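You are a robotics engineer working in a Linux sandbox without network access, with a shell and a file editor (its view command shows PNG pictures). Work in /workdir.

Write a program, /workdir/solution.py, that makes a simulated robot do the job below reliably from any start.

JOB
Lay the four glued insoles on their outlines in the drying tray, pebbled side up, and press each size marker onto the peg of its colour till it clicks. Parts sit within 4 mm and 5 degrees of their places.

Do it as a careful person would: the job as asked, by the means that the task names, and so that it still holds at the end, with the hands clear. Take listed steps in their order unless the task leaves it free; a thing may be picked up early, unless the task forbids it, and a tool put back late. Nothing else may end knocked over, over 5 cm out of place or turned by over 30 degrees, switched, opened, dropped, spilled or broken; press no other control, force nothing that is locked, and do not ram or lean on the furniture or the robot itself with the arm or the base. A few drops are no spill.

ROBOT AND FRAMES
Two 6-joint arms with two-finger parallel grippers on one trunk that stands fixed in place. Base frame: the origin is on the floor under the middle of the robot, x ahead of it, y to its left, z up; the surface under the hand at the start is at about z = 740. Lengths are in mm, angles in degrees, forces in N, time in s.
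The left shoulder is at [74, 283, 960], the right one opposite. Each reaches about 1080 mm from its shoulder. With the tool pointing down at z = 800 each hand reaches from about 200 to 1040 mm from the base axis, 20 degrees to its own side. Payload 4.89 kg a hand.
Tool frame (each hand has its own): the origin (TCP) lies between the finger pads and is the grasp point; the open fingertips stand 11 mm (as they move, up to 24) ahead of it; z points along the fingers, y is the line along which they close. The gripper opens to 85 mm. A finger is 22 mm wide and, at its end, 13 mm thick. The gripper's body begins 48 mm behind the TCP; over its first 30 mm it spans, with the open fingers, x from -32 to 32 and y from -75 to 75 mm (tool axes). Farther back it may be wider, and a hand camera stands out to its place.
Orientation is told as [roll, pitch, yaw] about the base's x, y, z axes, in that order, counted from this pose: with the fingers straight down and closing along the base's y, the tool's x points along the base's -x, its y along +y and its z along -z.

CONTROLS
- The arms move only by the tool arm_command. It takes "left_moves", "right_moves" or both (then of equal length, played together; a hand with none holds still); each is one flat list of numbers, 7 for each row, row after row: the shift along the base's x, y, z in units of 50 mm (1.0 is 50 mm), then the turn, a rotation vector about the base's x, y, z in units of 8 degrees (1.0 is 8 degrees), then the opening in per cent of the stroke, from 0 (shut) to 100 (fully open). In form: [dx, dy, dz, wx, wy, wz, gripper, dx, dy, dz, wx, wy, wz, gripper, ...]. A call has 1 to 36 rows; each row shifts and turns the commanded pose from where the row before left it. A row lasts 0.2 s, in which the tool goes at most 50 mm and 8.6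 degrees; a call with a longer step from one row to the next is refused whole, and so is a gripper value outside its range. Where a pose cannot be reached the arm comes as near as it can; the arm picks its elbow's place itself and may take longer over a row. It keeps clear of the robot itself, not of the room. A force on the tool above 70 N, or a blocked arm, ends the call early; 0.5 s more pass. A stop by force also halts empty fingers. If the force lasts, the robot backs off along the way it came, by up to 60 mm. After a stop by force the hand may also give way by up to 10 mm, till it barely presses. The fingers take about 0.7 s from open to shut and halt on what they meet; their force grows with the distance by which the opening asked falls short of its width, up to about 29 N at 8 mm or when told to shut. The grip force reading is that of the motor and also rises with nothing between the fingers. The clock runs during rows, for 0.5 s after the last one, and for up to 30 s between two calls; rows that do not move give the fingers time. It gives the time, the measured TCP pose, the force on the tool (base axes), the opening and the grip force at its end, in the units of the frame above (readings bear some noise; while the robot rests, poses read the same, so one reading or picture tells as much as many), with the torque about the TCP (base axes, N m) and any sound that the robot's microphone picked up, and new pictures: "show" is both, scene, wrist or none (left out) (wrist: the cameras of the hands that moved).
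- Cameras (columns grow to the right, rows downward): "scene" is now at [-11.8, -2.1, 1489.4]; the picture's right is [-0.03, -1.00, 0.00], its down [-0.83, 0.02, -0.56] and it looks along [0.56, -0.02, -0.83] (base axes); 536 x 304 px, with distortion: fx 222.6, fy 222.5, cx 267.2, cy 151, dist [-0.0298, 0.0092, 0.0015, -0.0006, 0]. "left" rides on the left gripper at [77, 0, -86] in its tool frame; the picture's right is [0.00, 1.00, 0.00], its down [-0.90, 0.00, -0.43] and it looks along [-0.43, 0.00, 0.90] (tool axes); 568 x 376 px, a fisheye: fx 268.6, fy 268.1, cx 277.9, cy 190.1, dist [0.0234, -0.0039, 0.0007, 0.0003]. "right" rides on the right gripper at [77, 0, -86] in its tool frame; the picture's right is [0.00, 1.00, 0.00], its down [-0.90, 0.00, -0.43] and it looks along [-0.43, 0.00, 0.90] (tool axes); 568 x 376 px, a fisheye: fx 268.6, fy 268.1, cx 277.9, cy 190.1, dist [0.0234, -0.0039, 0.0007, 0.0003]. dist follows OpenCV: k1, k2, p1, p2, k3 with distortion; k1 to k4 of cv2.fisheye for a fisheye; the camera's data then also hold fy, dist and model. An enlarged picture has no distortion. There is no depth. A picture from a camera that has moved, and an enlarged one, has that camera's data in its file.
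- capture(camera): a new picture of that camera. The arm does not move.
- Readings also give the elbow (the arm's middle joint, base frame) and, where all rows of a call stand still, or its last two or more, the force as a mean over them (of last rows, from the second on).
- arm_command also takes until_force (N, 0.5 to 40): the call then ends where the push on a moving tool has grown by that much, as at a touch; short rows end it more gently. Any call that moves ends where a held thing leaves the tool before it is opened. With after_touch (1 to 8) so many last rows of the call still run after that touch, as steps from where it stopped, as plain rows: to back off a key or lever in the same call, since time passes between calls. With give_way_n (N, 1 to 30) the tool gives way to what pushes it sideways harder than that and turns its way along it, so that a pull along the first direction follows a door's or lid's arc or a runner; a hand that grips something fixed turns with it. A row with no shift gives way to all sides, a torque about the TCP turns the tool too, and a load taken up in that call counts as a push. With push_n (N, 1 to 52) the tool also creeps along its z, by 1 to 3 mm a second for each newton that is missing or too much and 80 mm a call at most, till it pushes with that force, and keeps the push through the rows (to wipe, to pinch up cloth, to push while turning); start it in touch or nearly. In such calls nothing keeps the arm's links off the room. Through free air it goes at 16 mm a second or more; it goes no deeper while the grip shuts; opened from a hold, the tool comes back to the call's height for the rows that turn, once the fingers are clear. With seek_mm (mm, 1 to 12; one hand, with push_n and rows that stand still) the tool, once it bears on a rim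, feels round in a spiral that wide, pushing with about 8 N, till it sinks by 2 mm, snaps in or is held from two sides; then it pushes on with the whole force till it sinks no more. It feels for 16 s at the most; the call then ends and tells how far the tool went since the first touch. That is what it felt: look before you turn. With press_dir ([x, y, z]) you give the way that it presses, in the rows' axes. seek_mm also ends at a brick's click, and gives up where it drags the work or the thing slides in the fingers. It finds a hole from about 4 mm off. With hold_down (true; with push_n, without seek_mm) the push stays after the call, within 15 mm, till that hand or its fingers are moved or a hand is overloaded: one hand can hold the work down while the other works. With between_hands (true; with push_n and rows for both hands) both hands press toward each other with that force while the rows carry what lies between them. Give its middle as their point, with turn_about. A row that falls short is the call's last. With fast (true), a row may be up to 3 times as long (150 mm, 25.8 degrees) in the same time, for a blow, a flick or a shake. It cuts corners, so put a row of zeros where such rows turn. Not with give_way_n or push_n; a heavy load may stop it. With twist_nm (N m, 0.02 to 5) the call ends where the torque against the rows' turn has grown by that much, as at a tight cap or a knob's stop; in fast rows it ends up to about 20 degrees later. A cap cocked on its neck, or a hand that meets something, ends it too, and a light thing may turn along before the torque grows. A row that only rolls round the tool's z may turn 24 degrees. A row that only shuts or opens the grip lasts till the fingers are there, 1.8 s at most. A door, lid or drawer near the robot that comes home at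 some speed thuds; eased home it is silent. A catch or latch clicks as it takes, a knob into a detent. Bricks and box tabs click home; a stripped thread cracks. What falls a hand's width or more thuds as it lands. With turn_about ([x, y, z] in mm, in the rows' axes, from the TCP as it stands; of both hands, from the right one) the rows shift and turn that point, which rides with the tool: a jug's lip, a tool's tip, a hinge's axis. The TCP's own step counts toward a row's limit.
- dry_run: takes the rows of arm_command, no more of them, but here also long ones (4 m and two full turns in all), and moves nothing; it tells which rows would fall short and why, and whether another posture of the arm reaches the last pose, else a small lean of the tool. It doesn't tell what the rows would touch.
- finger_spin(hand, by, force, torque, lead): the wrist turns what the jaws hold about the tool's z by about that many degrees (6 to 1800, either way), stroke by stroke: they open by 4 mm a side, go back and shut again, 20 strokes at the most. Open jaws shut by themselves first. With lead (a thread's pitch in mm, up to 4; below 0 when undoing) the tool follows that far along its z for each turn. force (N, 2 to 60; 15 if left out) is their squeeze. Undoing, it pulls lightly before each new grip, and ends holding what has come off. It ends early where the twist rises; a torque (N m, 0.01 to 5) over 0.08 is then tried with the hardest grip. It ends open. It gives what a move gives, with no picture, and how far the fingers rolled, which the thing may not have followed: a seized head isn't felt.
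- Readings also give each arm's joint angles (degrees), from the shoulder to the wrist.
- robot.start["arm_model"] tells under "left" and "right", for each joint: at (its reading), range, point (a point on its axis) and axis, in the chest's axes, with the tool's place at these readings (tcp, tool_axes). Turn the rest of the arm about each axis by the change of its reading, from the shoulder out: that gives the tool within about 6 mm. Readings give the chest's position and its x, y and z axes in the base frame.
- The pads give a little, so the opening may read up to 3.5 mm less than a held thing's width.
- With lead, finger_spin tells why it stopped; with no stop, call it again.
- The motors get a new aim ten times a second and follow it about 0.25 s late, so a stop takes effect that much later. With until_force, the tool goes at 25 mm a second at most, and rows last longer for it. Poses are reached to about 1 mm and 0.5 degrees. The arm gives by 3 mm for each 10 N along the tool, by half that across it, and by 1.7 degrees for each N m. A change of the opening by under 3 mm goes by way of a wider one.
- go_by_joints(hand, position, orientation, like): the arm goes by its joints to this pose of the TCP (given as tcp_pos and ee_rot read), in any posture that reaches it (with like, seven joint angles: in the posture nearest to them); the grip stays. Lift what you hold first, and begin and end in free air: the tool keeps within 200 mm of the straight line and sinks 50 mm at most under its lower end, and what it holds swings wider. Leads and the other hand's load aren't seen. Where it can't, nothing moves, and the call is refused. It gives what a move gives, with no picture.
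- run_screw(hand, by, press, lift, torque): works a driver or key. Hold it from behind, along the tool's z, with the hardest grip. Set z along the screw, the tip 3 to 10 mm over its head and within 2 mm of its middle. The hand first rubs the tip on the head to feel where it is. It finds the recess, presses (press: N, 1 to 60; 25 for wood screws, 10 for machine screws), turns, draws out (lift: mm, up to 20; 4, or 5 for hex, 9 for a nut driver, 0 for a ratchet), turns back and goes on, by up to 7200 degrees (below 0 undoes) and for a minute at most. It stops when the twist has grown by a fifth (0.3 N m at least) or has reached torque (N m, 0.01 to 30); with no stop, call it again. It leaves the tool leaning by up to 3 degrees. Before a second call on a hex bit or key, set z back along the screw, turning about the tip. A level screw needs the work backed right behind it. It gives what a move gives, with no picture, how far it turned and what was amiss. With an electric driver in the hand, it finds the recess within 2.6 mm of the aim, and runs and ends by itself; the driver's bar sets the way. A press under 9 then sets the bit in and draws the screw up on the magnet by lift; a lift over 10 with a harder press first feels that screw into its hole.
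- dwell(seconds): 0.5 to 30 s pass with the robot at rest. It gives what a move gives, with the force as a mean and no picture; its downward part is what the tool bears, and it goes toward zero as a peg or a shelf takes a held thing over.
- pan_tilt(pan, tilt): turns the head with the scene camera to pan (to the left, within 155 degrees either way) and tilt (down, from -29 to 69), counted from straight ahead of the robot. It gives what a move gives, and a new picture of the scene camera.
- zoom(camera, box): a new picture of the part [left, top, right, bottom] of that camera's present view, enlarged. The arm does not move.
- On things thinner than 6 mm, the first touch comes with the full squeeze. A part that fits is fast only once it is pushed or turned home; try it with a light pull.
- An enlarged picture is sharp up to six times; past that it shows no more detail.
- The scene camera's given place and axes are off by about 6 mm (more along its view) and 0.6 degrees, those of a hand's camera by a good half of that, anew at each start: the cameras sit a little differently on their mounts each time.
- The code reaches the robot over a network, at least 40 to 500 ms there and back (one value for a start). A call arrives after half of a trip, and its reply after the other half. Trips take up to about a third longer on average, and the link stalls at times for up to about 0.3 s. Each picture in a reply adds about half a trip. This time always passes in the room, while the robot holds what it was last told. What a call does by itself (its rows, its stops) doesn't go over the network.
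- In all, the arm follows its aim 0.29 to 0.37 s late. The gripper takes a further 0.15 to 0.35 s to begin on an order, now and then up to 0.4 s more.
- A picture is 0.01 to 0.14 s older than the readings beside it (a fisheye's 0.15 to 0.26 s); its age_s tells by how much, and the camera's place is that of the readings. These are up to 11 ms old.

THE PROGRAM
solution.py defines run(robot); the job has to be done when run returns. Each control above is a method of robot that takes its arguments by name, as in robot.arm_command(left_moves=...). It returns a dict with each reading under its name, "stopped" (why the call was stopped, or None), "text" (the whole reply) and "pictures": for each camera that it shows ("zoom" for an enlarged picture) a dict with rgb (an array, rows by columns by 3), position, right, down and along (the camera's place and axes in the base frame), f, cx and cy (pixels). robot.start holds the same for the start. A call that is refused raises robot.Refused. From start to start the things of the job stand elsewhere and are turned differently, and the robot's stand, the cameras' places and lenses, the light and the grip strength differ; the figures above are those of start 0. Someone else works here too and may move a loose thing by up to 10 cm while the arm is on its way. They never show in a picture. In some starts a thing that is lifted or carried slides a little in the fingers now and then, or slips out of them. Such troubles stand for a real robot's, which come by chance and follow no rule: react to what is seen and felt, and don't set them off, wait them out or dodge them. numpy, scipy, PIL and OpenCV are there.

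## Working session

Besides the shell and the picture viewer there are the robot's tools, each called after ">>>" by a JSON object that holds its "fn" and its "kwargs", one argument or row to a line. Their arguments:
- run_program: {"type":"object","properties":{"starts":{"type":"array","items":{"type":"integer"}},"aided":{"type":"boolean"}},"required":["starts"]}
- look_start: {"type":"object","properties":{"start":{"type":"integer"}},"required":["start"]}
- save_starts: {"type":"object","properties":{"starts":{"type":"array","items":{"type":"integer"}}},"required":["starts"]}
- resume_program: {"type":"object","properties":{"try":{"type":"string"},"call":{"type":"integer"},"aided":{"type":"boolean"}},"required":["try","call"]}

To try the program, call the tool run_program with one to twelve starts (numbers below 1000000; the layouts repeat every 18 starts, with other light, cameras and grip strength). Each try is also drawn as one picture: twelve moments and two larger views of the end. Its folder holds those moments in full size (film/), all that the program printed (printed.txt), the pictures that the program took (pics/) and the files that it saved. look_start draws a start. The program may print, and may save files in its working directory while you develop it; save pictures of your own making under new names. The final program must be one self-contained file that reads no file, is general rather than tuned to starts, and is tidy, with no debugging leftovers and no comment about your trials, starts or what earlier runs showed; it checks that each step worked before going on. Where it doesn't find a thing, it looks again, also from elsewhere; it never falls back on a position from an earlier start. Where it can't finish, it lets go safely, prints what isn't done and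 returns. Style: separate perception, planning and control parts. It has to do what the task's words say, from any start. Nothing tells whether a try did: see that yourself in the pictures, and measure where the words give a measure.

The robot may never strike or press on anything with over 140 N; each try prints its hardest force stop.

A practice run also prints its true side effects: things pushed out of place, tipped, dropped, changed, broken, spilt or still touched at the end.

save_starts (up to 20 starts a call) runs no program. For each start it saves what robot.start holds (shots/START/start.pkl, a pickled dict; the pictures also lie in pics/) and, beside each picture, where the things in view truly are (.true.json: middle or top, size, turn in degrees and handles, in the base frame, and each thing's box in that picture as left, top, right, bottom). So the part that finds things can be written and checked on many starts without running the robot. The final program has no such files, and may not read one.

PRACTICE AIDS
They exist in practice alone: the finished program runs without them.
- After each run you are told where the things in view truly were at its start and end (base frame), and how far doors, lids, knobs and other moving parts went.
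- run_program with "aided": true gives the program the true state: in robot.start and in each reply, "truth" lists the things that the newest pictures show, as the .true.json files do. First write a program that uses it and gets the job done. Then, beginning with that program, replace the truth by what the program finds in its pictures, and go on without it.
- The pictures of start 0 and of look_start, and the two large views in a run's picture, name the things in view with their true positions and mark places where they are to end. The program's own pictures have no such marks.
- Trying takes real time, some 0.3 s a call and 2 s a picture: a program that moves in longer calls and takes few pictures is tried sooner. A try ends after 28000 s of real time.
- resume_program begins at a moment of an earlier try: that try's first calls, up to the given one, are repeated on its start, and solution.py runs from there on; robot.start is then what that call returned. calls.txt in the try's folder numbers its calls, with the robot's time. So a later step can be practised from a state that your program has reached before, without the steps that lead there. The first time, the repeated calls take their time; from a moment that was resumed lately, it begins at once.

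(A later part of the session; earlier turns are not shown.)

>>> {"fn": "run_program", "kwargs": {
  "starts": [0],
  "aided": true
}}

```text
start 0: the program ran to its end; ended at 23 s after 17 calls; force stops 0; side effects: none; picture: runs/003_start0/film.png
truly, at the start (base frame, mm): drying tray middle [538.0, -197.0, 753.0], turned -89.0 degrees; small left insole middle [527.0, 284.0, 764.0], turned -92.0 degrees; small right insole middle [535.0, 80.0, 764.0], turned -91.0 degrees; large left insole middle [531.0, 182.0, 764.0], turned -88.0 degrees; large right insole middle [531.0, 390.0, 764.0], turned -89.0 degrees; size marker middle [339.0, 93.0, 751.0], turned -127.0 degrees; size marker middle [382.0, 275.0, 759.0], turned 70.0 degrees; sample label middle [683.0, 605.0, 815.0], turned -90.0 degrees; insole board middle [515.0, 235.0, 750.0], turned -90.0 degrees; label feeder middle [721.0, 604.0, 777.0], turned -90.0 degrees; drying tray leaflet middle [835.0, 9.0, 873.0], turned -83.0 degrees; orange-banded insole pair middle [582.0, 619.0, 749.0], turned -178.0 degrees; green-banded insole pair middle [488.0, 620.0, 749.0], turned 178.0 degrees
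truly, at the end (base frame, mm): drying tray middle [538.0, -197.0, 753.0], turned -89.0 degrees; small left insole middle [527.0, 284.0, 764.0], turned -92.0 degrees; small right insole middle [535.0, 80.0, 764.0], turned -91.0 degrees; large left insole middle [531.0, 182.0, 764.0], turned -88.0 degrees; large right insole middle [531.0, 390.0, 764.0], turned -89.0 degrees; size marker middle [339.0, 93.0, 751.0], turned -127.0 degrees; size marker middle [419.0, 229.0, 759.0], turned 73.0 degrees; insole board middle [515.0, 235.0, 750.0], turned -90.0 degrees; yellow-banded insole pair middle [394.0, 619.0, 749.0], turned -177.0 degrees; green-banded insole pair middle [488.0, 620.0, 749.0], turned 178.0 degrees; orange-banded insole pair middle [582.0, 619.0, 749.0], turned -178.0 degrees; drying tray leaflet middle [835.0, 9.0, 873.0], turned -83.0 degrees; sample label middle [683.0, 605.0, 815.0], turned -90.0 degrees
dict_keys(['stopped', 'text', 't', 'left_tcp_pos', 'left_ee_rot', 'left_wrist_force', 'left_wrist_torque', 'left_opening', 'left_grip_force', 'left_joint angles', 'left_elbow', 'right_tcp_pos', 'right_ee_rot', 'right_wrist_force', 'right_wrist_torque', 'right_opening', 'right_grip_force', 'right_joint angles', 'right_elbow', 'chest position', 'chest axes', 'head pan, tilt', 'truth', 'pictures', 'arm_model'])
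3.34 times; it has an f, cx and cy of its own {'position': array([ -11.8,   -2.1, 1489.4]), 'right': array([-0.0284, -0.9996,  0.    ]), 'down': array([-0.8295,  0.0235, -0.558 ]), 'along': array([ 0.5578, -0.0158, -0.8298]), 'f': 743.0, 'cx': 309.0, 'cy': 426.6, 'age_s': 0.035, 'rgb': (306, 536, 3)}
taken
1.08 times; it has an f, cx and cy of its own {'position': array([ 480.8, -197.8, 1044.5]), 'right': array([2.e-04, 1.e+00, 3.e-04]), 'down': array([ 9.030e-01, -3.000e-04,  4.298e-01]), 'along': array([ 4.298e-01,  1.000e-04, -9.030e-01]), 'f': 290.9, 'cx': 279.0, 'cy': 402.6, 'age_s': 0.237, 'rgb': (568, 568, 3)}
t: 21.1
left_tcp_pos: [401.2, 275.4, 830.2]
left_ee_rot: [0.0, 0.0, 0.0]
left_wrist_force: [-0.2, 0.5, -0.7]
left_mean force: [-0.17, 0.07, -0.37]
left_wrist_torque: [-0.04, 0.0, -0.04]
left_opening: 85.2
left_grip_force: 0.0
left_joint angles: [1.7, 1.2, 0.0, 141.7, 143.0, 90.0, 1.7]
left_elbow: [69.8, 413.1, 1385.1]
right_tcp_pos: [431.2, -96.4, 830.9]
right_ee_rot: [0.0, 0.0, 0.0]
right_wrist_force: [-0.5, 0.1, 0.1]
right_mean force: [-0.21, -0.32, -0.01]
right_wrist_torque: [0.0, 0.01, 0.0]
right_opening: 85.5
right_grip_force: 0.2
right_joint angles: [25.3, 15.9, 0.0, 123.1, 139.0, 90.0, 25.3]
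right_elbow: [160.3, -365.1, 1370.6]
left joints allow a turn about the tool's z of: [170.0, -170.0]
chest position: [0.1, -0.0, 960.2]
chest axes: [[1.0, 0.0, 0.0], [0.0, 1.0, 0.0], [0.0, 0.0, 1.0]]
head pan, tilt: [-1.6, 56.1]
```

```bash
cd /workdir; ls -R runs/003_start0; cat runs/003_start0/calls.txt | cut -c1-200
```

```text
runs/003_start0:
calls.txt
film
film.png
pics
printed.txt
solution.py

runs/003_start0/film:
00_0s.png
01_0s.png
02_7s.png
03_7s.png
04_7s.png
05_13s.png
06_13s.png
07_21s.png
08_21s.png
09_21s.png
10_23s.png
11_23s.png

runs/003_start0/pics:
000_left.json
000_left.png
000_right.json
000_right.png
000_scene.json
000_scene.png
002_zoom.json
002_zoom.png
003_zoom.json
003_zoom.png
004_zoom.json
004_zoom.png
007_right.json
007_right.png
008_zoom.json
008_zoom.png
012_right.json
012_right.png
013_zoom.json
013_zoom.png
015_left.json
015_left.png
016_zoom.json
016_zoom.png
019_left.json
019_left.png
020_zoom.json
020_zoom.png
1 2.4 s arm_command
2 2.9 s zoom
3 3.6 s zoom
4 4.4 s zoom
5 7.1 s arm_command
6 7.6 s capture
7 8.3 s zoom
8 10.0 s dwell
9 12.8 s arm_command
10 13.3 s capture
11 14.0 s zoom
12 16.8 s arm_command
13 17.3 s capture
14 18.1 s zoom
15 21.1 s arm_command
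16 21.6 s capture
17 22.3 s zoom
```

View /workdir/runs/003_start0/film.png

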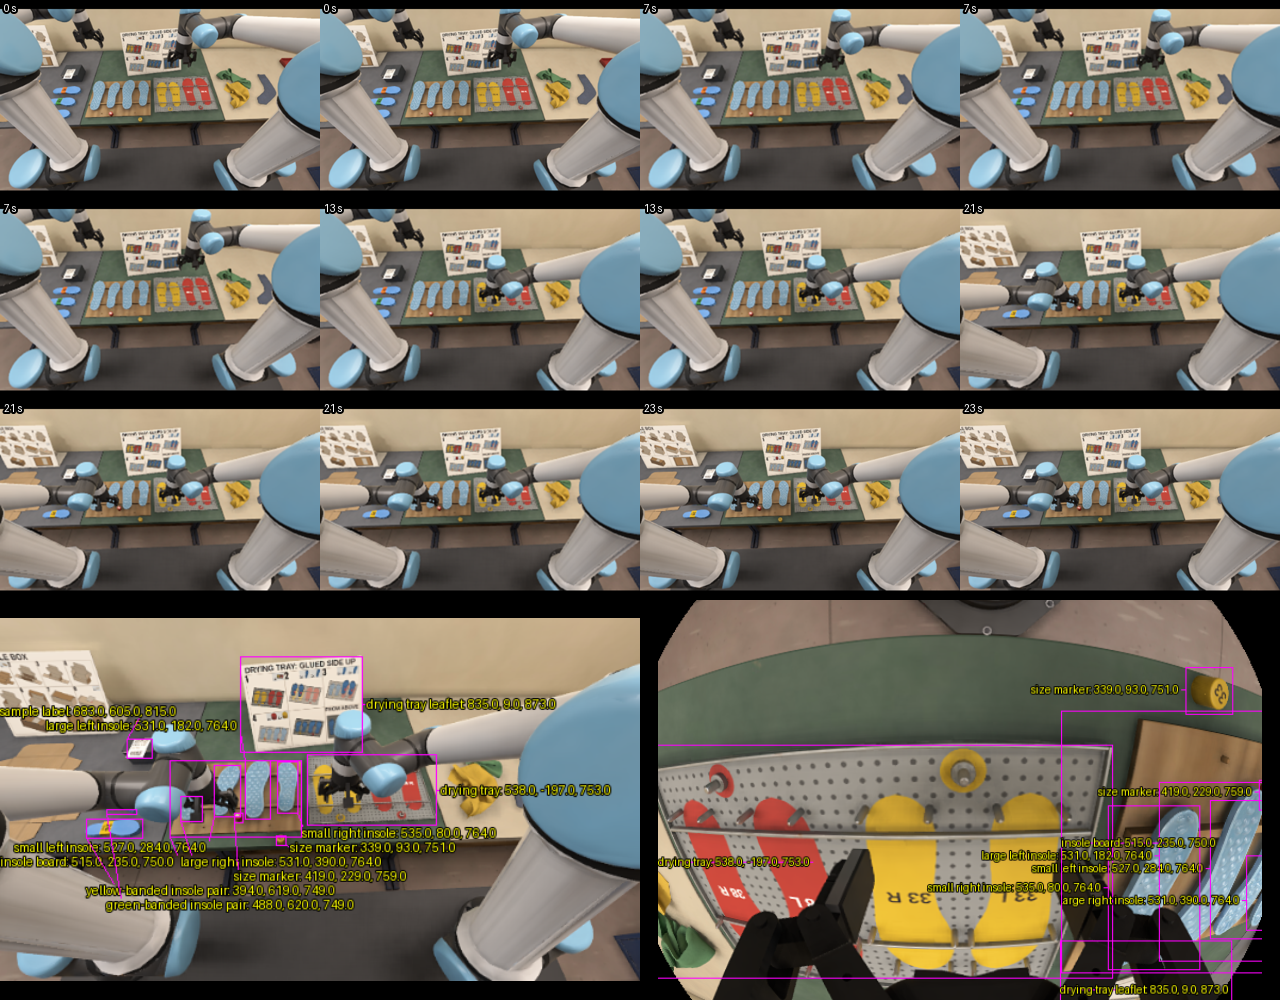

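```bash
cd /workdir; cat > mont.py <<'E'
import sys,cv2,numpy as np
def mont(files,out,cols=2,scale=1.0):
    ims=[cv2.imread(f) if isinstance(f,str) else f for f in files]
    ims=[cv2.resize(i,None,fx=scale,fy=scale,interpolation=cv2.INTER_CUBIC if scale>1 else cv2.INTER_AREA) for i in ims]
    h=max(i.shape[0] for i in ims);w=max(i.shape[1] for i in ims)
    rows=(len(ims)+cols-1)//cols
    M=np.zeros((rows*h,cols*w,3),np.uint8)
    for k,i in enumerate(ims):
        M[k//cols*h:k//cols*h+i.shape[0],k%cols*w:k%cols*w+i.shape[1]]=i
        if isinstance(files[k],str): cv2.putText(M,files[k].split('/')[-1][:-4],(k%cols*w+3,k//cols*h+14),0,0.45,(0,255,255),1)
    cv2.imwrite(out,M)
if __name__=='__main__':
    mont(sys.argv[4:],sys.argv[1],int(sys.argv[2]),float(sys.argv[3]))
E
cd runs/003_start0/pics; python3 ../../../mont.py /workdir/pics/a.png 2 1.5 002_zoom.png 003_zoom.png 004_zoom.png 013_zoom.png;  python3 ../../../mont.py /workdir/pics/b.png 3 1 007_right.png 008_zoom.png 012_right.png 015_left.png 016_zoom.png 019_left.png
```

```text
(no output)
```

View /workdir/pics/a.png

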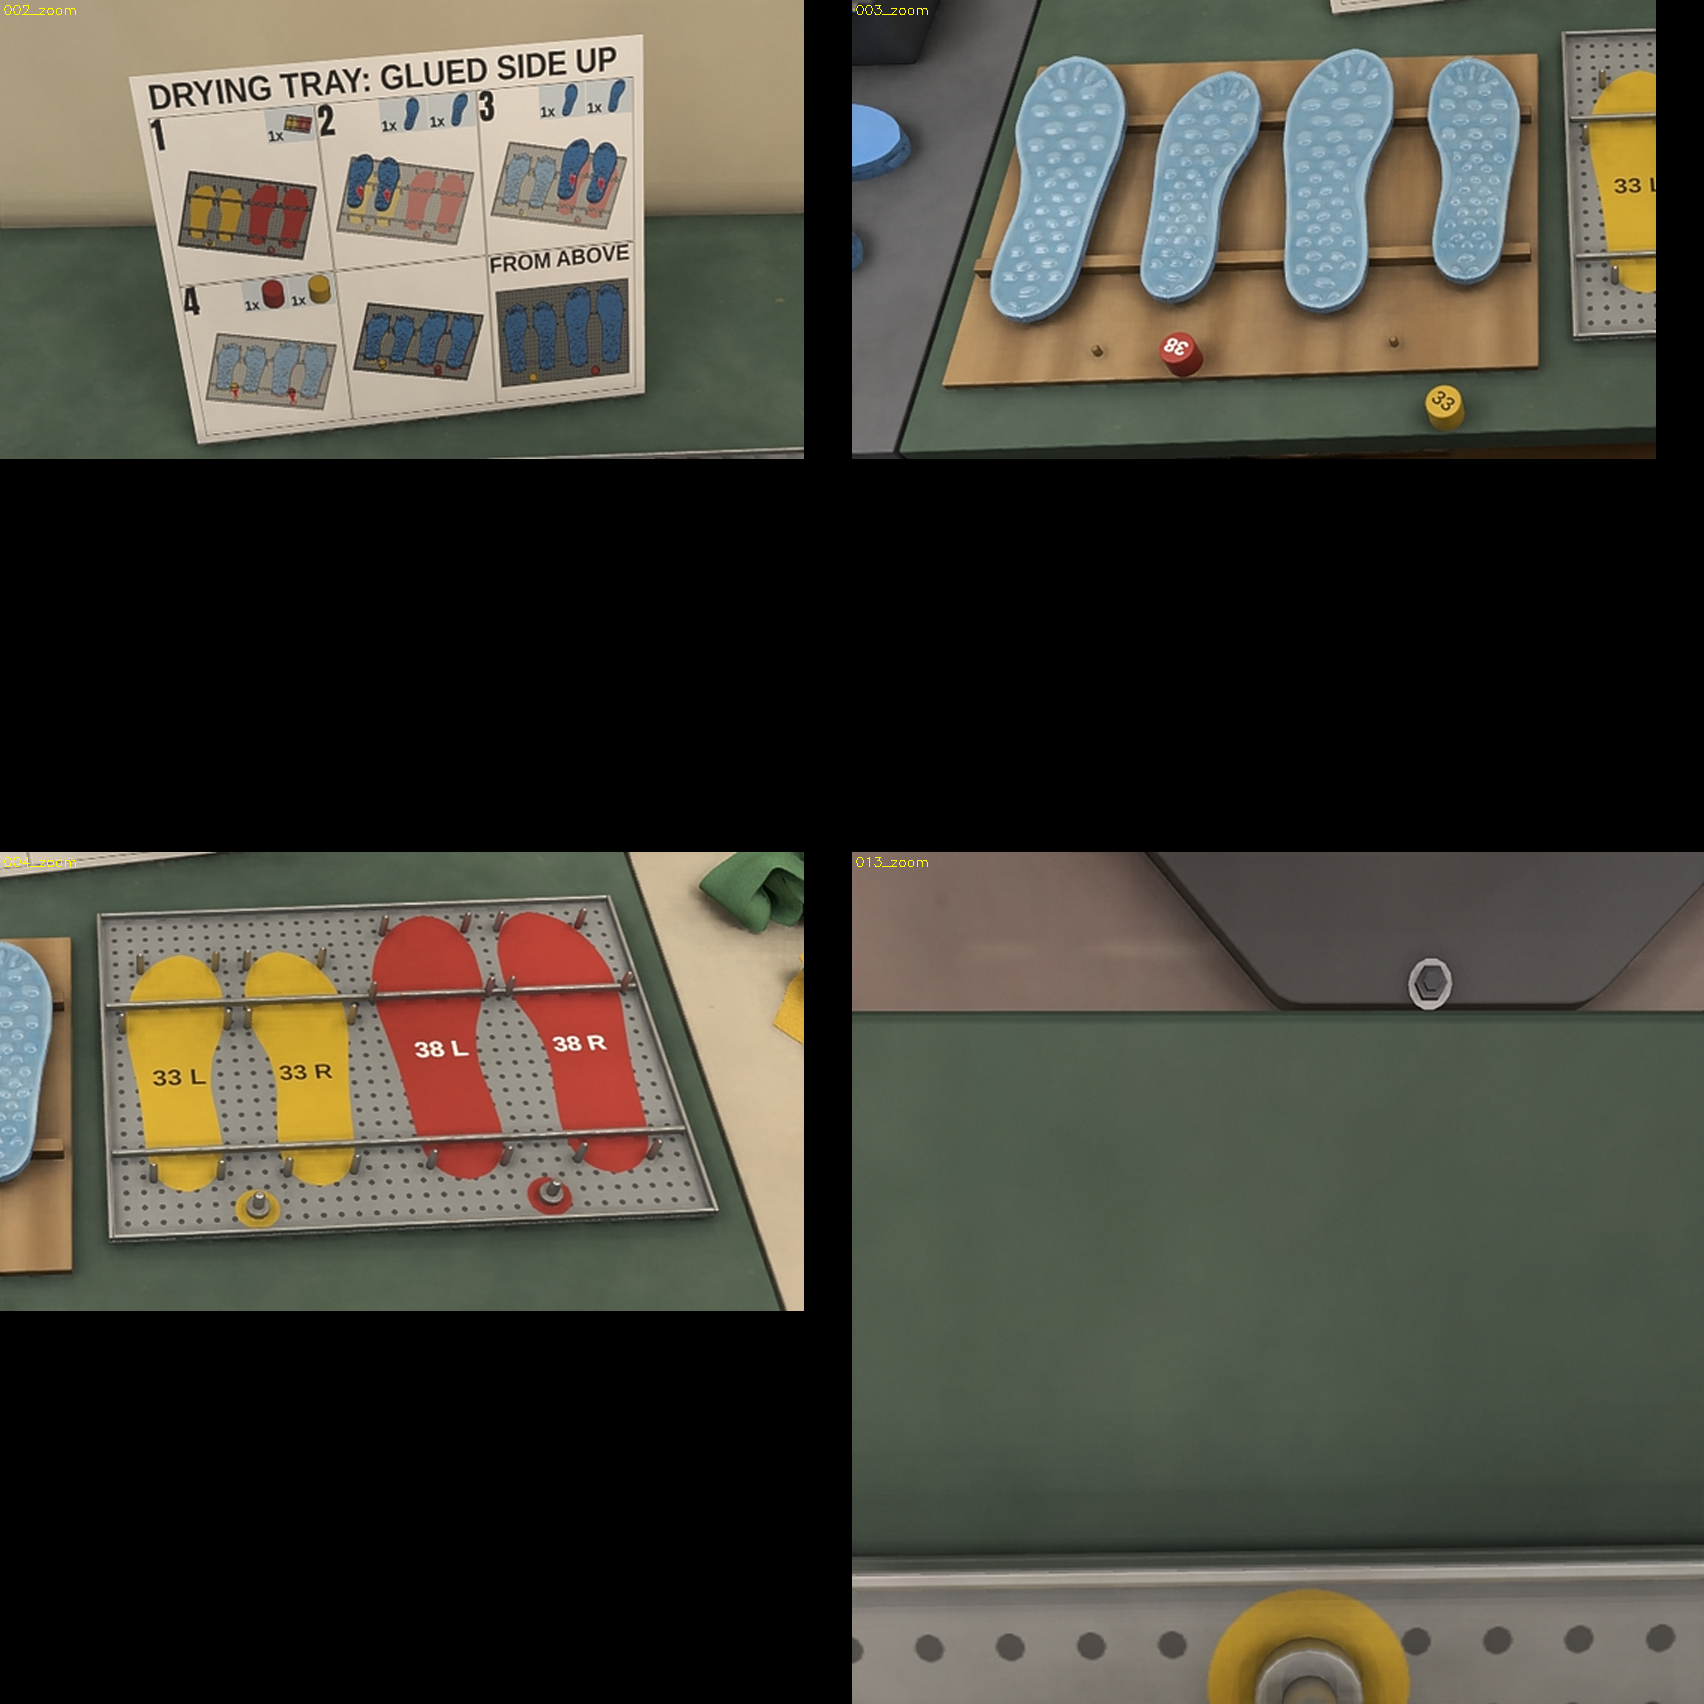

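View /workdir/pics/b.png

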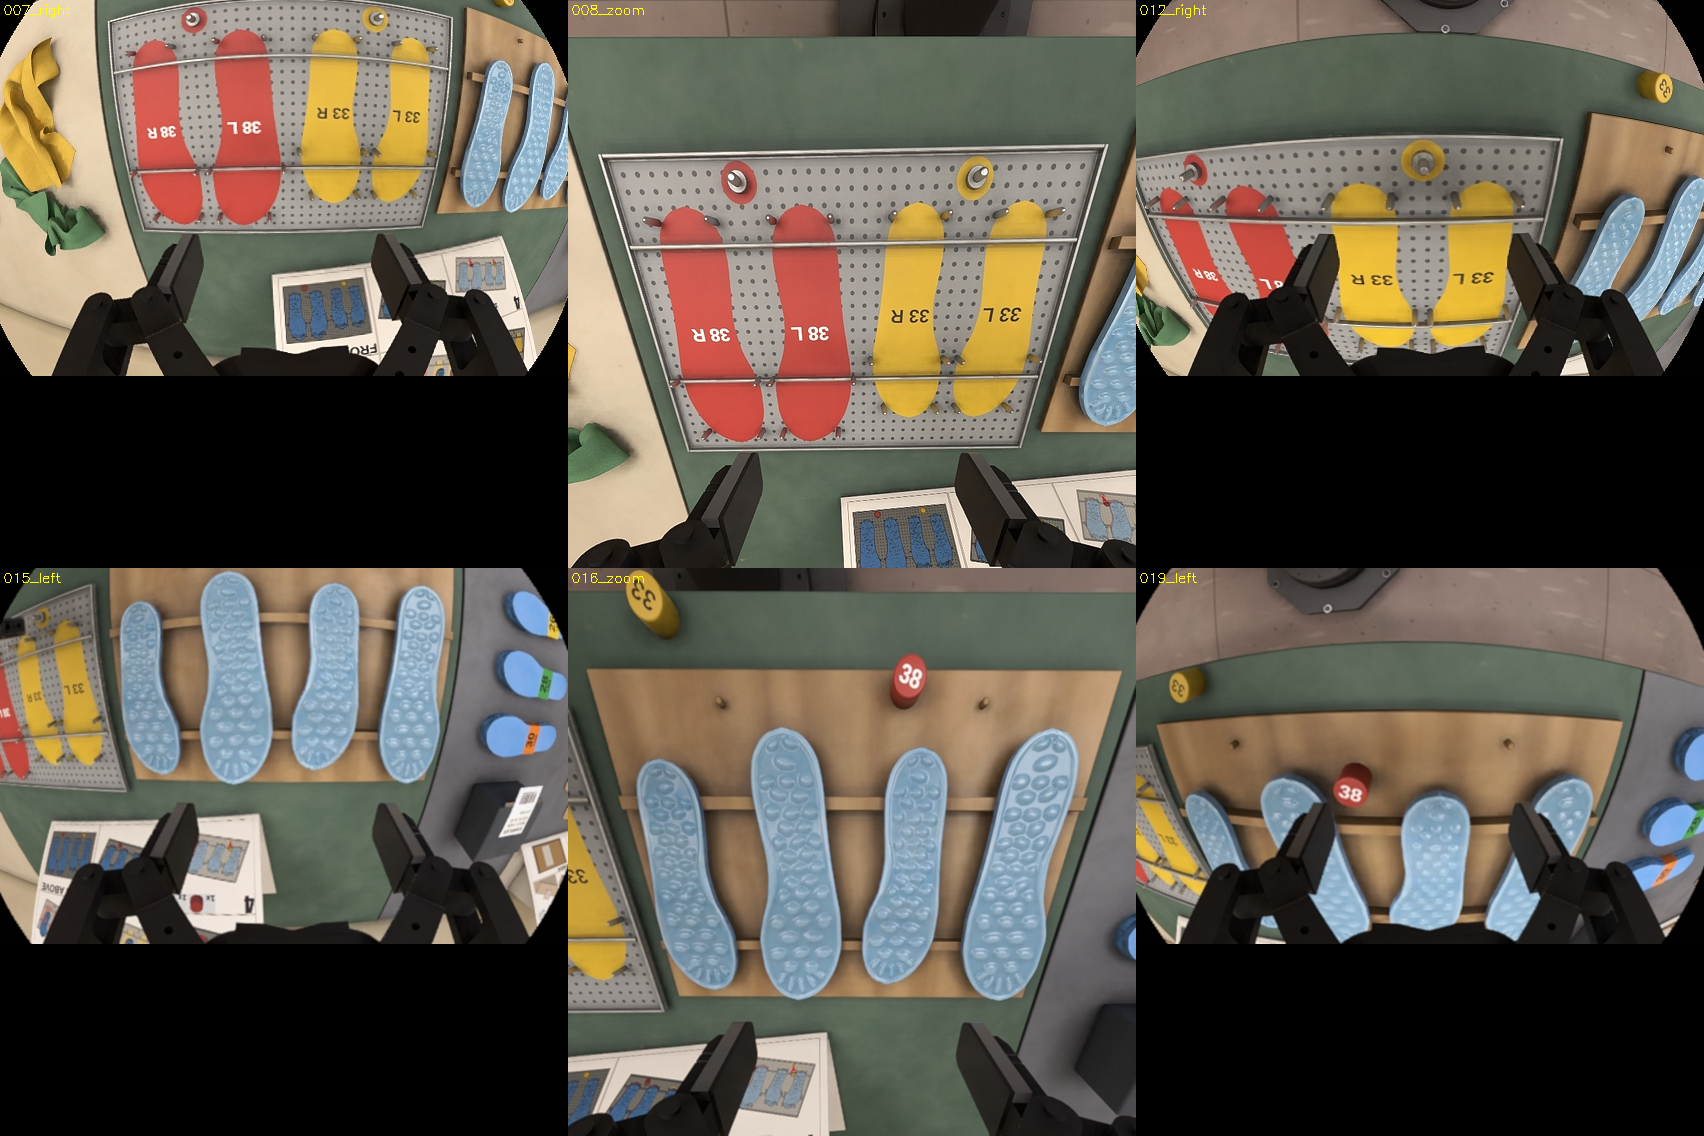

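```bash
mkdir -p /workdir/dev; cd /workdir/dev; cat > base.py <<'E'
import numpy as np, pickle
from scipy.spatial.transform import Rotation as Rot
R0=np.diag([-1.,1,-1])
def tool_R(yaw,lean=0,roll=0):
    return Rot.from_euler('z',yaw,degrees=True).as_matrix()@Rot.from_euler('y',lean,degrees=True).as_matrix()@Rot.from_euler('x',roll,degrees=True).as_matrix()@R0
class H:
    def __init__(s,robot,name):
        s.robot=robot;s.name=name;s.r=robot.start;s.g=s.r[name+'_opening']/85.*100;s.g=min(100,s.g)
        e=Rot.from_matrix(s.R@R0).as_euler('ZYX',degrees=True); s.a=np.array(e); s.c=s.p
    @property
    def p(s): return np.array(s.r[s.name+'_tcp_pos'])
    @property
    def R(s): return Rot.from_euler('xyz',s.r[s.name+'_ee_rot'],degrees=True).as_matrix()@R0
    def rows(s,p,a,step=40,turn=7.5):
        a=np.array(a,float);p=np.array(p,float)
        n=max(1,int(np.ceil(max(np.linalg.norm(p-s.c)/step,np.linalg.norm(a-s.a)/turn))))
        rows=[];Rp=tool_R(*s.a)
        for i in range(1,n+1):
            R=tool_R(*(s.a+(a-s.a)*i/n)); w=Rot.from_matrix(R@Rp.T).as_rotvec(degrees=True);Rp=R
            rows.append([float(v) for v in list((p-s.c)/n/50)+list(w/8)+[s.g]])
        return rows
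    def go(s,p,a=None,g=None,step=40,turn=7.5,still=1,**kw):
        if a is None:a=s.a
        a=np.array((list(a)+[0,0])[:3],float)
        if g is not None:s.g=float(g)
        rows=s.rows(p,a,step,turn)+[[0,0,0,0,0,0,s.g]]*still
        for i in range(0,len(rows),36):
            s.r=s.robot.arm_command(**{s.name+'_moves':sum(rows[i:i+36],[])},**kw)
            if s.r['stopped']: print('STOPPED',s.r['stopped']);break
        s.a=a;s.c=np.array(p,float)
        if s.r['stopped']: s.c=s.p
        print(s.name,'go',np.round(p,1),a,'->',s.p,s.r[s.name+'_ee_rot'],'F',s.r[s.name+'_wrist_force'],'open',s.r[s.name+'_opening'],s.r[s.name+'_grip_force'],'q',s.r[s.name+'_joint angles'])
        return s.r
    def dry(s,p,a):
        a=np.array((list(a)+[0,0])[:3],float)
        return s.robot.dry_run(**{s.name+'_moves':sum(s.rows(p,a,200,20),[])})
    def grip(s,mm,n=1):
        s.g=float(min(100,mm/85*100))
        s.r=s.robot.arm_command(**{s.name+'_moves':[0,0,0,0,0,0,s.g]*n})
        print('grip',mm,'->',s.r[s.name+'_opening'],s.r[s.name+'_grip_force'],s.r[s.name+'_wrist_force'],s.r['stopped'])
        return s.r
    def shot(s,tag,box=None):
        r=s.robot.capture(camera=s.name) if box is None else s.robot.zoom(camera=s.name,box=box)
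        pic=list(r['pictures'].values())[0]
        SHOTS.append(dict(tag=tag,hand=s.name,pic=pic,p=s.p,R=s.R,opening=s.r[s.name+'_opening'],truth=r.get('truth')))
        return pic
SHOTS=[]
def save(): pickle.dump(SHOTS,open('shots.pkl','wb'))
def thing(r,name):
    t=r['truth']; t=t['things'] if isinstance(t,dict) else t
    return [x for x in t if x['name']==name]
E
cat > e1.py <<'E'
def run(robot):
    L=H(robot,'left');R=H(robot,'right')
    c=np.array(thing(robot.start,'drying tray')[0]['centre']);c[2]=0
    b=np.array(thing(robot.start,'insole board')[0]['centre']);b[2]=0
    print(R.dry([531,390,780],[0,0]))
    print(R.dry([531,390,780],[0,-15])['text'])
    for d,a in [((0,0,960),(0,0)),((0,0,900),(0,0)),((60,0,930),(0,25)),((-60,0,900),(0,-15)),((0,30,920),(70,10)),((0,0,930),(150,15)),((0,0,900),(-80,10)),((-20,0,930),(-150,0)),((0,80,870),(0,0)),((0,-80,870),(0,0))]:
        R.go(c+d,a); R.shot('tray')
    for y in (-150,-50,50,150):
        R.go(c+(70,y,950),(0,25)); R.shot('trayz',[150,20,410,280])
    R.go(c+(-90,100,800),(0,0)); R.shot('peg'); R.shot('pegz',[200,80,360,240])
    R.go(c+(-120,-40,800),(70,0)); R.shot('peg'); R.shot('pegz',[180,40,380,240])
    R.go(c+(0,0,950),(0,0))
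    for y in (-155,-53,49,155):
        R.go(b+(70 if y<100 else 0,y if y<100 else 100,950),(0,25 if y<0 else 0)); R.shot('ins'); R.shot('insz',[150,20,410,280])
    R.go(b+(0,-100,850),(90,-10)); R.shot('ins')
    R.go(b+(0,-100,850),(0,0)); R.shot('ins')
    for g in (70,55,40,24,0):
        R.grip(g); R.shot('finger')
    print(R.r['text'])
    save()
E
cat base.py e1.py > ../solution.py
```

```text
(no output)
```

>>> {"fn": "run_program", "kwargs": {
  "starts": [0],
  "aided": true
}}

```text
start 0: the program ran to its end; ended at 102 s after 63 calls; force stops 0; side effects: none; picture: runs/004_start0/film.png
truly, at the start (base frame, mm): drying tray middle [538.0, -197.0, 753.0], turned -89.0 degrees; small left insole middle [527.0, 284.0, 764.0], turned -92.0 degrees; small right insole middle [535.0, 80.0, 764.0], turned -91.0 degrees; large left insole middle [531.0, 182.0, 764.0], turned -88.0 degrees; large right insole middle [531.0, 390.0, 764.0], turned -89.0 degrees; size marker middle [339.0, 93.0, 751.0], turned -127.0 degrees; size marker middle [382.0, 275.0, 759.0], turned 70.0 degrees; sample label middle [683.0, 605.0, 815.0], turned -90.0 degrees; insole board middle [515.0, 235.0, 750.0], turned -90.0 degrees; label feeder middle [721.0, 604.0, 777.0], turned -90.0 degrees; drying tray leaflet middle [835.0, 9.0, 873.0], turned -83.0 degrees; orange-banded insole pair middle [582.0, 619.0, 749.0], turned -178.0 degrees; green-banded insole pair middle [488.0, 620.0, 749.0], turned 178.0 degrees
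truly, at the end (base frame, mm): drying tray middle [538.0, -197.0, 753.0], turned -89.0 degrees; small left insole middle [527.0, 284.0, 764.0], turned -92.0 degrees; small right insole middle [535.0, 80.0, 764.0], turned -91.0 degrees; large left insole middle [531.0, 182.0, 764.0], turned -88.0 degrees; large right insole middle [531.0, 390.0, 764.0], turned -89.0 degrees; size marker middle [339.0, 93.0, 751.0], turned -127.0 degrees; size marker middle [382.0, 275.0, 759.0], turned 70.0 degrees; insole board middle [515.0, 235.0, 750.0], turned -90.0 degrees; drying tray leaflet middle [835.0, 9.0, 873.0], turned -83.0 degrees; sample label middle [683.0, 605.0, 815.0], turned -90.0 degrees; label feeder middle [721.0, 604.0, 777.0], turned -90.0 degrees; orange-banded insole pair middle [582.0, 619.0, 749.0], turned -178.0 degrees; green-banded insole pair middle [488.0, 620.0, 749.0], turned 178.0 degrees
 64.5, 79.0, 81.9, 17.7]
right go [448. -97. 800.] [0. 0. 0.] -> [449.6 -97.  801.7] [-0.1, 0.0, -0.1] F [0.3, -0.5, -1.2] open 85.5 0.1 q [24.3, 21.0, 0.0, 122.0, 143.0, 90.1, 24.4]
right go [ 418. -237.  800.] [70.  0.  0.] -> [ 417.4 -235.9  798. ] [0.0, -0.1, 69.8] F [0.7, -0.2, -0.3] open 85.5 0.0 q [7.7, 10.7, 0.0, 138.7, 149.5, 89.9, -62.1]
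right go [ 538. -197.  950.] [0. 0. 0.] -> [ 537.7 -196.2  949. ] [0.0, 0.0, -0.2] F [0.3, 0.4, 0.1] open 85.5 0.1 q [10.4, 9.0, 0.0, 109.8, 118.8, 90.0, 10.6]
right go [585.  80. 950.] [ 0. 25.  0.] -> [583.   80.4 947.9] [0.1, 24.8, 0.1] F [-0.5, 0.4, 0.6] open 85.5 0.0 q [29.0, 46.3, 0.0, 50.9, 75.1, 78.2, 26.7]
right go [585. 182. 950.] [ 0. 25.  0.] -> [585.2 182.  946.7] [0.1, 24.8, 0.1] F [-0.1, 0.2, 0.3] open 85.5 0.1 q [35.0, 61.9, 0.0, 22.1, 63.3, 76.0, 32.4]
right go [585. 284. 950.] [0. 0. 0.] -> [585.  269.  948.9] [-0.1, 3.9, 0.0] F [-0.6, -0.1, -0.2] open 85.5 0.1 q [43.1, 62.2, 0.0, 22.3, 81.6, 87.4, 43.0]
right go [515. 335. 950.] [0. 0. 0.] -> [584.5 269.6 948.9] [0.0, 3.8, 0.0] F [1.6, 0.3, 0.4] open 85.5 0.1 q [43.1, 62.3, 0.0, 22.2, 81.6, 87.4, 43.0]
right go [515. 135. 850.] [ 90. -10.   0.] -> [584.6  70.6 848. ] [0.0, -6.6, 90.0] F [0.0, 0.3, -1.0] open 85.5 0.1 q [30.4, 37.5, 0.0, 85.6, 126.4, 84.3, -59.4]
right go [515. 135. 850.] [0. 0. 0.] -> [584.6  69.9 848. ] [-0.1, 3.4, -0.1] F [-0.4, -0.1, -0.5] open 85.5 0.0 q [31.7, 40.1, 0.0, 79.0, 116.1, 88.3, 31.7]
grip 70 -> 70.5 0.0 [0.3, 0.4, -0.3] None
grip 55 -> 55.4 0.1 [0.1, 0.1, 0.6] None
grip 40 -> 40.4 0.0 [0.7, 0.4, -0.2] None
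grip 24 -> 24.1 0.0 [0.0, 1.0, -0.6] None
grip 0 -> 0.1 22.3 [0.1, -0.4, 0.5] None
t: 100.9
left_tcp_pos: [677.9, 346.4, 1033.6]
left_ee_rot: [0.0, 0.0, 0.0]
left_wrist_force: [-0.4, -0.2, -0.9]
left_mean force: [0.27, 0.2, -0.15]
left_wrist_torque: [0.0, 0.01, 0.02]
left_opening: 85.2
left_grip_force: 0.1
left_joint angles: [-5.7, 17.3, 0.0, 86.1, 103.3, 90.0, -5.7]
left_elbow: [189.0, 422.5, 1363.3]
right_tcp_pos: [584.6, 69.9, 848.0]
right_ee_rot: [-0.1, 3.4, -0.1]
right_wrist_force: [0.1, -0.4, 0.5]
right_mean force: [-0.24, 0.05, 0.14]
right_wrist_torque: [-0.01, 0.02, 0.05]
right_opening: 0.1
right_grip_force: 22.3
right_joint angles: [31.7, 40.1, 0.0, 79.0, 116.1, 88.3, 31.7]
right_elbow: [289.4, -271.3, 1285.3]
right joints allow a turn about the tool's z of: [140.0, -200.0]
chest position: [0.1, -0.0, 960.2]
chest axes: [[1.0, 0.0, 0.0], [0.0, 1.0, 0.0], [0.0, 0.0, 1.0]]
head pan, tilt: [-1.6, 56.1]
```

```bash
cd /workdir; head -c 4500 runs/004_start0/printed.txt; ls runs/004_start0
```

```text
{'stopped': None, 'text': 'right hand would fall short: row 3 (row 3: joint 3 at its end (1 is at the shoulder); short by 14.0 mm and 0.0 degrees; no clear posture reaches the last pose from here; it does with the tool turned by [30.0, 0.0, 0.0] degrees about the base axes)', 'right hand would fall short': 'row 3 (row 3: joint 3 at its end (1 is at the shoulder); short by 14.0 mm and 0.0 degrees; no clear posture reaches the last pose from here; it does with the tool turned by [30.0, 0.0, 0.0] degrees about the base axes)', 'truth': [{'name': 'drying tray', 'centre': [538.0, -197.0, 753.0], 'size': [410.0, 290.0, 27.0], 'yaw': -89.0, 'tilt': 0, 'foot_top_z': [740.0, 767.0]}, {'name': 'small left insole', 'centre': [527.0, 284.0, 764.0], 'size': [71.0, 210.0, 9.0], 'yaw':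 -92.0, 'tilt': 0, 'foot_top_z': [760.0, 769.0]}, {'name': 'small right insole', 'centre': [535.0, 80.0, 764.0], 'size': [71.0, 210.0, 9.0], 'yaw': -91.0, 'tilt': 0, 'foot_top_z': [760.0, 769.0]}, {'name': 'large left insole', 'centre': [531.0, 182.0, 764.0], 'size': [82.0, 242.0, 9.0], 'yaw': -88.0, 'tilt': 0, 'foot_top_z': [760.0, 769.0]}, {'name': 'large right insole', 'centre': [531.0, 390.0, 764.0], 'size': [82.0, 242.0, 9.0], 'yaw': -89.0, 'tilt': 0, 'foot_top_z': [760.0, 769.0]}, {'name': 'size marker', 'centre': [339.0, 93.0, 751.0], 'size': [24.0, 24.0, 22.0], 'yaw': -127.0, 'tilt': 0, 'foot_top_z': [740.0, 762.0]}, {'name': 'size marker', 'centre': [382.0, 275.0, 759.0], 'size': [24.0, 24.0, 22.0], 'yaw': 70.0, 'tilt': 0, 'foot_top_z': [748.0, 770.0]}, {'name': 'sample label', 'centre': [683.0, 605.0, 815.0], 'size': [60.0, 90.0, 0.0], 'yaw': -90.0, 'tilt': 0, 'foot_top_z': [814.0, 816.0]}, {'name': 'insole board', 'centre': [515.0, 235.0, 750.0], 'size': [410.0, 290.0, 20.0], 'yaw': -90.0, 'tilt': 0, 'foot_top_z': [740.0, 760.0]}, {'name': 'label feeder', 'centre': [721.0, 604.0, 777.0], 'size': [120.0, 118.0, 75.0], 'yaw': -90.0, 'tilt': 0, 'foot_top_z': [740.0, 815.0]}, {'name': 'drying tray leaflet', 'centre': [835.0, 9.0, 873.0], 'size': [420.0, 193.0, 265.0], 'yaw': -83.0, 'tilt': 0, 'foot_top_z': [740.0, 1005.0]}, {'name': 'orange-banded insole pair', 'centre': [582.0, 619.0, 749.0], 'size': [65.0, 191.0, 18.0], 'yaw': -178.0, 'tilt': 0, 'foot_top_z': [740.0, 758.0]}, {'name': 'green-banded insole pair', 'centre': [488.0, 620.0, 749.0], 'size': [61.0, 179.0, 18.0], 'yaw': 178.0, 'tilt': 0, 'foot_top_z': [740.0, 758.0]}], 'pictures': {}}
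every row is in reach
right go [ 538. -197.  960.] [0. 0. 0.] -> [ 539.2 -196.9  959.7] [0.0, 0.0, 0.0] F [-0.1, 0.3, 0.6] open 85.5 0.1 q [10.3, 8.5, 0.0, 108.7, 117.1, 90.0, 10.3]
right go [ 538. -197.  900.] [0. 0. 0.] -> [ 538.8 -196.4  898.4] [0.0, 0.0, 0.0] F [0.6, -1.3, 0.4] open 85.5 0.0 q [10.3, 13.1, 0.0, 113.5, 126.6, 90.0, 10.3]
right go [ 598. -197.  930.] [ 0. 25.  0.] -> [ 597.3 -196.3  929.9] [0.1, 24.9, 0.1] F [-0.4, -0.2, -0.5] open 85.5 0.2 q [7.9, 29.1, 0.0, 81.8, 86.2, 86.6, 7.0]
right go [ 478. -197.  900.] [  0. -15.   0.] -> [ 477.8 -195.9  899.8] [0.1, -14.9, -0.1] F [0.8, -0.1, 0.4] open 85.5 0.0 q [13.6, 3.0, 0.0, 131.6, 149.2, 93.3, 13.2]
right go [ 538. -167.  920.] [70. 10.  0.] -> [ 537.5 -166.3  919.7] [0.0, 10.0, 70.1] F [0.9, -0.8, -0.2] open 85.5 0.2 q [17.2, 16.3, 0.0, 104.2, 114.5, 98.0, -52.4]
right go [ 538. -197.  930.] [150.  15.   0.] -> [ 538.3 -196.6  929. ] [0.3, 15.1, 150.0] F [-0.5, 0.1, 0.1] open 85.5 0.0 q [15.4, 8.9, 0.0, 118.1, 137.4, 100.8, -135.6]
right go [ 538. -197.  900.] [-80.  10.   0.] -> [ 537.3 -196.5  899.7] [0.0, 10.1, -80.0] F [-0.4, -0.2, 0.1] open 85.5 0.0 q [5.6, 11.9, 0.0, 115.2, 126.3, 79.9, 85.5]
right go [ 518. -197.  930.] [-150.    0.    0.] -> [ 518.  -195.9  928.9] [0.0, -0.1, -150.2] F [-0.3, -0.9, -0.3] open 85.5 0.0 q [10.8, 8.2, 0.0, 114.1, 122.2, 90.0, 161.0]
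right go [ 538. -117.  870.] [0. 0. 0.] -> [ 536.7 -117.1  868.8] [-0.2, 0.1, 0.0] F [-1.3, -0.3, 0.2] open 85.5 0.0 q [18.8, 20.1, 0.0, 109.2, 129.1, 90.2, 18.7]
right go [ 538. -277.  870.] [0. 0. 0.] -> [ 537.3 -275.9  869.4] [0.0, 0.0, 0.0] F [-0.7, -0.5, -0.9] open 85.5 0.0 q [1.2, 12.3, 0.0, 120.1, 132.4, 90.0, 1.2]
right go [ 608. -347.  950.] [ 0. 25.  0.] -> [ 607.8 -347.2  948.2] [0.1, 24.9, 0.0] F [0.3, 0.6, 0.5] open 85.5 0.0 q [-5.5, 25.2, 0.0, 84.9, 85.4, 92.2, -5.0]
right go [ 608. -247.  950.] [ 0. 25.  0.] -> [ 609.1 -246.7  950.1] [0.1, 24.9, 0.0] F [-0.1, -0.5, 0.2] open 85.5 0.1 q [3.4, 27.7, 0.0, 80.8, 83.7, 88.5, 3.1]
right go [ 608. -147.  950.]calls.txt
film
film.png
pics
printed.txt
shots.pkl
solution.py
```

```bash
cd /workdir/dev; cat > cam.py <<'E'
import numpy as np,cv2
from scipy.spatial.transform import Rotation as Rot
class Cam:
    def __init__(s,pic,corr=None):
        s.rgb=pic['rgb']; s.pos=np.array(pic['position'],float)
        A=np.array([pic['right'],pic['down'],pic['along']],float).T
        u,_,v=np.linalg.svd(A); s.A=u@v
        if corr is not None:
            s.pos=s.pos+s.A@corr[:3]; s.A=s.A@Rot.from_rotvec(corr[3:6],degrees=True).as_matrix()
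        s.f=pic['f'];s.fy=pic.get('fy',s.f);s.cx=pic['cx'];s.cy=pic['cy'];s.model=pic.get('model');s.k=pic.get('dist')
    def proj(s,P):
        Q=(np.asarray(P,float)-s.pos)@s.A
        x,y,z=Q[...,0],Q[...,1],Q[...,2]
        if s.model=='fisheye':
            r=np.hypot(x,y)+1e-9;t=np.arctan2(r,z);t2=t*t;k=s.k
            d=t*(1+t2*(k[0]+t2*(k[1]+t2*(k[2]+t2*k[3]))))/r
            a,b=x*d,y*d
        else:
            a,b=x/z,y/z
            if s.model=='radial':
                k=s.k;r2=a*a+b*b;g=1+r2*(k[0]+r2*(k[1]+r2*k[4]))
                a,b=a*g+2*k[2]*a*b+k[3]*(r2+2*a*a),b*g+k[2]*(r2+2*b*b)+2*k[3]*a*b
        return np.stack([s.f*a+s.cx,s.fy*b+s.cy],-1)
    def rays(s,uv):
        uv=np.asarray(uv,float);a=(uv[...,0]-s.cx)/s.f;b=(uv[...,1]-s.cy)/s.fy
        if s.model=='fisheye':
            rd=np.hypot(a,b)+1e-12;t=rd.copy();k=s.k
            for _ in range(10):
                t2=t*t;t=rd/(1+t2*(k[0]+t2*(k[1]+t2*(k[2]+t2*k[3]))))
            Q=np.stack([np.sin(t)*a/rd,np.sin(t)*b/rd,np.cos(t)],-1)
        else: Q=np.stack([a,b,np.ones_like(a)],-1)
        return Q@s.A.T
    def back(s,uv,z):
        d=s.rays(uv);return s.pos+d*((z-s.pos[2])/d[...,2])[...,None]
    def ortho(s,c,yaw,w,h,z,res):
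        # picture right = local x, up = local y
        xs=(np.arange(int(w/res))-w/res/2+.5)*res;ys=-(np.arange(int(h/res))-h/res/2+.5)*res
        X,Y=np.meshgrid(xs,ys);co,si=np.cos(np.radians(yaw)),np.sin(np.radians(yaw))
        P=np.stack([c[0]+co*X-si*Y,c[1]+si*X+co*Y,np.full_like(X,z)],-1)
        uv=s.proj(P).astype(np.float32)
        return cv2.remap(s.rgb,uv[...,0],uv[...,1],cv2.INTER_CUBIC)
E
cat > a1.py <<'E'
import pickle,sys;sys.path.append('..')
from cam import *;from mont import mont
S=pickle.load(open('../runs/004_start0/shots.pkl','rb'))
for i,s in enumerate(S):
    c=Cam(s['pic']);print(i,s['tag'],np.round(s['R'].T@(c.pos-s['p']),2),np.round(Rot.from_matrix(s['R'].T@c.A).as_euler('xyz',degrees=True),2),s['pic']['f'],s['pic']['rgb'].shape)
mont([Cam(S[i]['pic']).ortho((538,-197),-89,430,310,743,0.8)[...,::-1] for i in (0,1,2,4,5,7)]+[S[i]['pic']['rgb'][...,::-1] for i in (11,15,17)],'../pics/a.png',3)
E
python3 a1.py
```

```text
0 tray [ 76.3  -0.1 -85.6] [-25.45   0.    90.01] 268.6 (376, 568, 3)
1 tray [ 76.7  -0.5 -85.4] [-2.545e+01  1.000e-02  9.002e+01] 268.6 (376, 568, 3)
2 tray [ 76.26  -0.39 -85.43] [-2.542e+01  7.000e-02  9.004e+01] 268.6 (376, 568, 3)
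3 tray [ 76.64  -0.12 -85.69] [-2.535e+01  4.000e-02  8.998e+01] 268.6 (376, 568, 3)
4 tray [ 76.88  -0.13 -85.35] [-2.551e+01  2.000e-02  9.009e+01] 268.6 (376, 568, 3)
5 tray [ 77.03  -0.25 -85.8 ] [-25.57   0.    90.03] 268.6 (376, 568, 3)
6 tray [ 76.49   0.27 -85.72] [-2.547e+01 -9.000e-02  9.003e+01] 268.6 (376, 568, 3)
7 tray [ 76.79   0.27 -85.83] [-2.549e+01 -8.000e-02  9.001e+01] 268.6 (376, 568, 3)
8 tray [ 76.45  -0.3  -85.47] [-2.546e+01 -1.000e-02  9.005e+01] 268.6 (376, 568, 3)
9 tray [ 76.9   0.2 -85.3] [-2.546e+01 -8.000e-02  9.002e+01] 268.6 (376, 568, 3)
10 trayz [ 76.16  -0.25 -85.7 ] [-2.543e+01  3.000e-02  9.000e+01] 466.2 (568, 568, 3)
11 trayz [ 76.52   0.15 -85.75] [-2.544e+01  4.000e-02  9.002e+01] 466.2 (568, 568, 3)
12 trayz [ 76.39  -0.15 -85.71] [-2.542e+01  4.000e-02  9.001e+01] 466.2 (568, 568, 3)
13 trayz [ 76.08  -0.25 -85.29] [-2.543e+01  3.000e-02  9.001e+01] 466.2 (568, 568, 3)
14 peg [ 76.5   -0.18 -85.5 ] [-2.537e+01  1.000e-02  8.997e+01] 268.6 (376, 568, 3)
15 pegz [ 76.5   -0.18 -85.5 ] [-2.537e+01  1.000e-02  8.998e+01] 876.4 (568, 568, 3)
16 peg [ 76.82  -0.19 -85.53] [-2.549e+01  2.000e-02  9.005e+01] 268.6 (376, 568, 3)
17 pegz [ 76.82  -0.19 -85.53] [-2.549e+01  3.000e-02  9.006e+01] 652.8 (568, 568, 3)
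18 ins [ 76.02  -0.39 -85.61] [-2.540e+01  7.000e-02  9.007e+01] 268.6 (376, 568, 3)
19 insz [ 76.06  -0.39 -85.7 ] [-2.541e+01  8.000e-02  9.007e+01] 466.2 (568, 568, 3)
20 ins [ 76.38  -0.39 -85.66] [-25.41   0.1   90.08] 268.6 (376, 568, 3)
21 insz [ 76.42  -0.49 -85.76] [-2.542e+01  9.000e-02  9.008e+01] 466.2 (568, 568, 3)
22 ins [ 76.4   -0.75 -85.6 ] [-2.547e+01  6.000e-02  9.000e+01] 268.6 (376, 568, 3)
23 insz [ 76.41  -0.75 -85.7 ] [-2.547e+01  6.000e-02  9.000e+01] 466.2 (568, 568, 3)
24 ins [ 76.44  -0.2  -85.52] [-2.537e+01 -5.000e-02  9.003e+01] 268.6 (376, 568, 3)
25 insz [ 76.44  -0.2  -85.52] [-2.537e+01 -5.000e-02  9.003e+01] 466.2 (568, 568, 3)
26 ins [ 76.81  -0.   -86.1 ] [-2.543e+01  8.000e-02  9.011e+01] 268.6 (376, 568, 3)
27 ins [ 76.63  -0.17 -85.91] [-2.539e+01  1.000e-02  8.999e+01] 268.6 (376, 568, 3)
28 finger [ 76.73  -0.17 -85.9 ] [-2.539e+01  1.000e-02  8.999e+01] 268.6 (376, 568, 3)
29 finger [ 76.73  -0.17 -85.9 ] [-2.539e+01  1.000e-02  8.998e+01] 268.6 (376, 568, 3)
30 finger [ 76.73  -0.17 -85.9 ] [-2.539e+01  1.000e-02  8.999e+01] 268.6 (376, 568, 3)
31 finger [ 76.73  -0.17 -85.9 ] [-2.539e+01  1.000e-02  8.999e+01] 268.6 (376, 568, 3)
32 finger [ 76.73  -0.17 -85.9 ] [-2.539e+01  1.000e-02  8.998e+01] 268.6 (376, 568, 3)
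```

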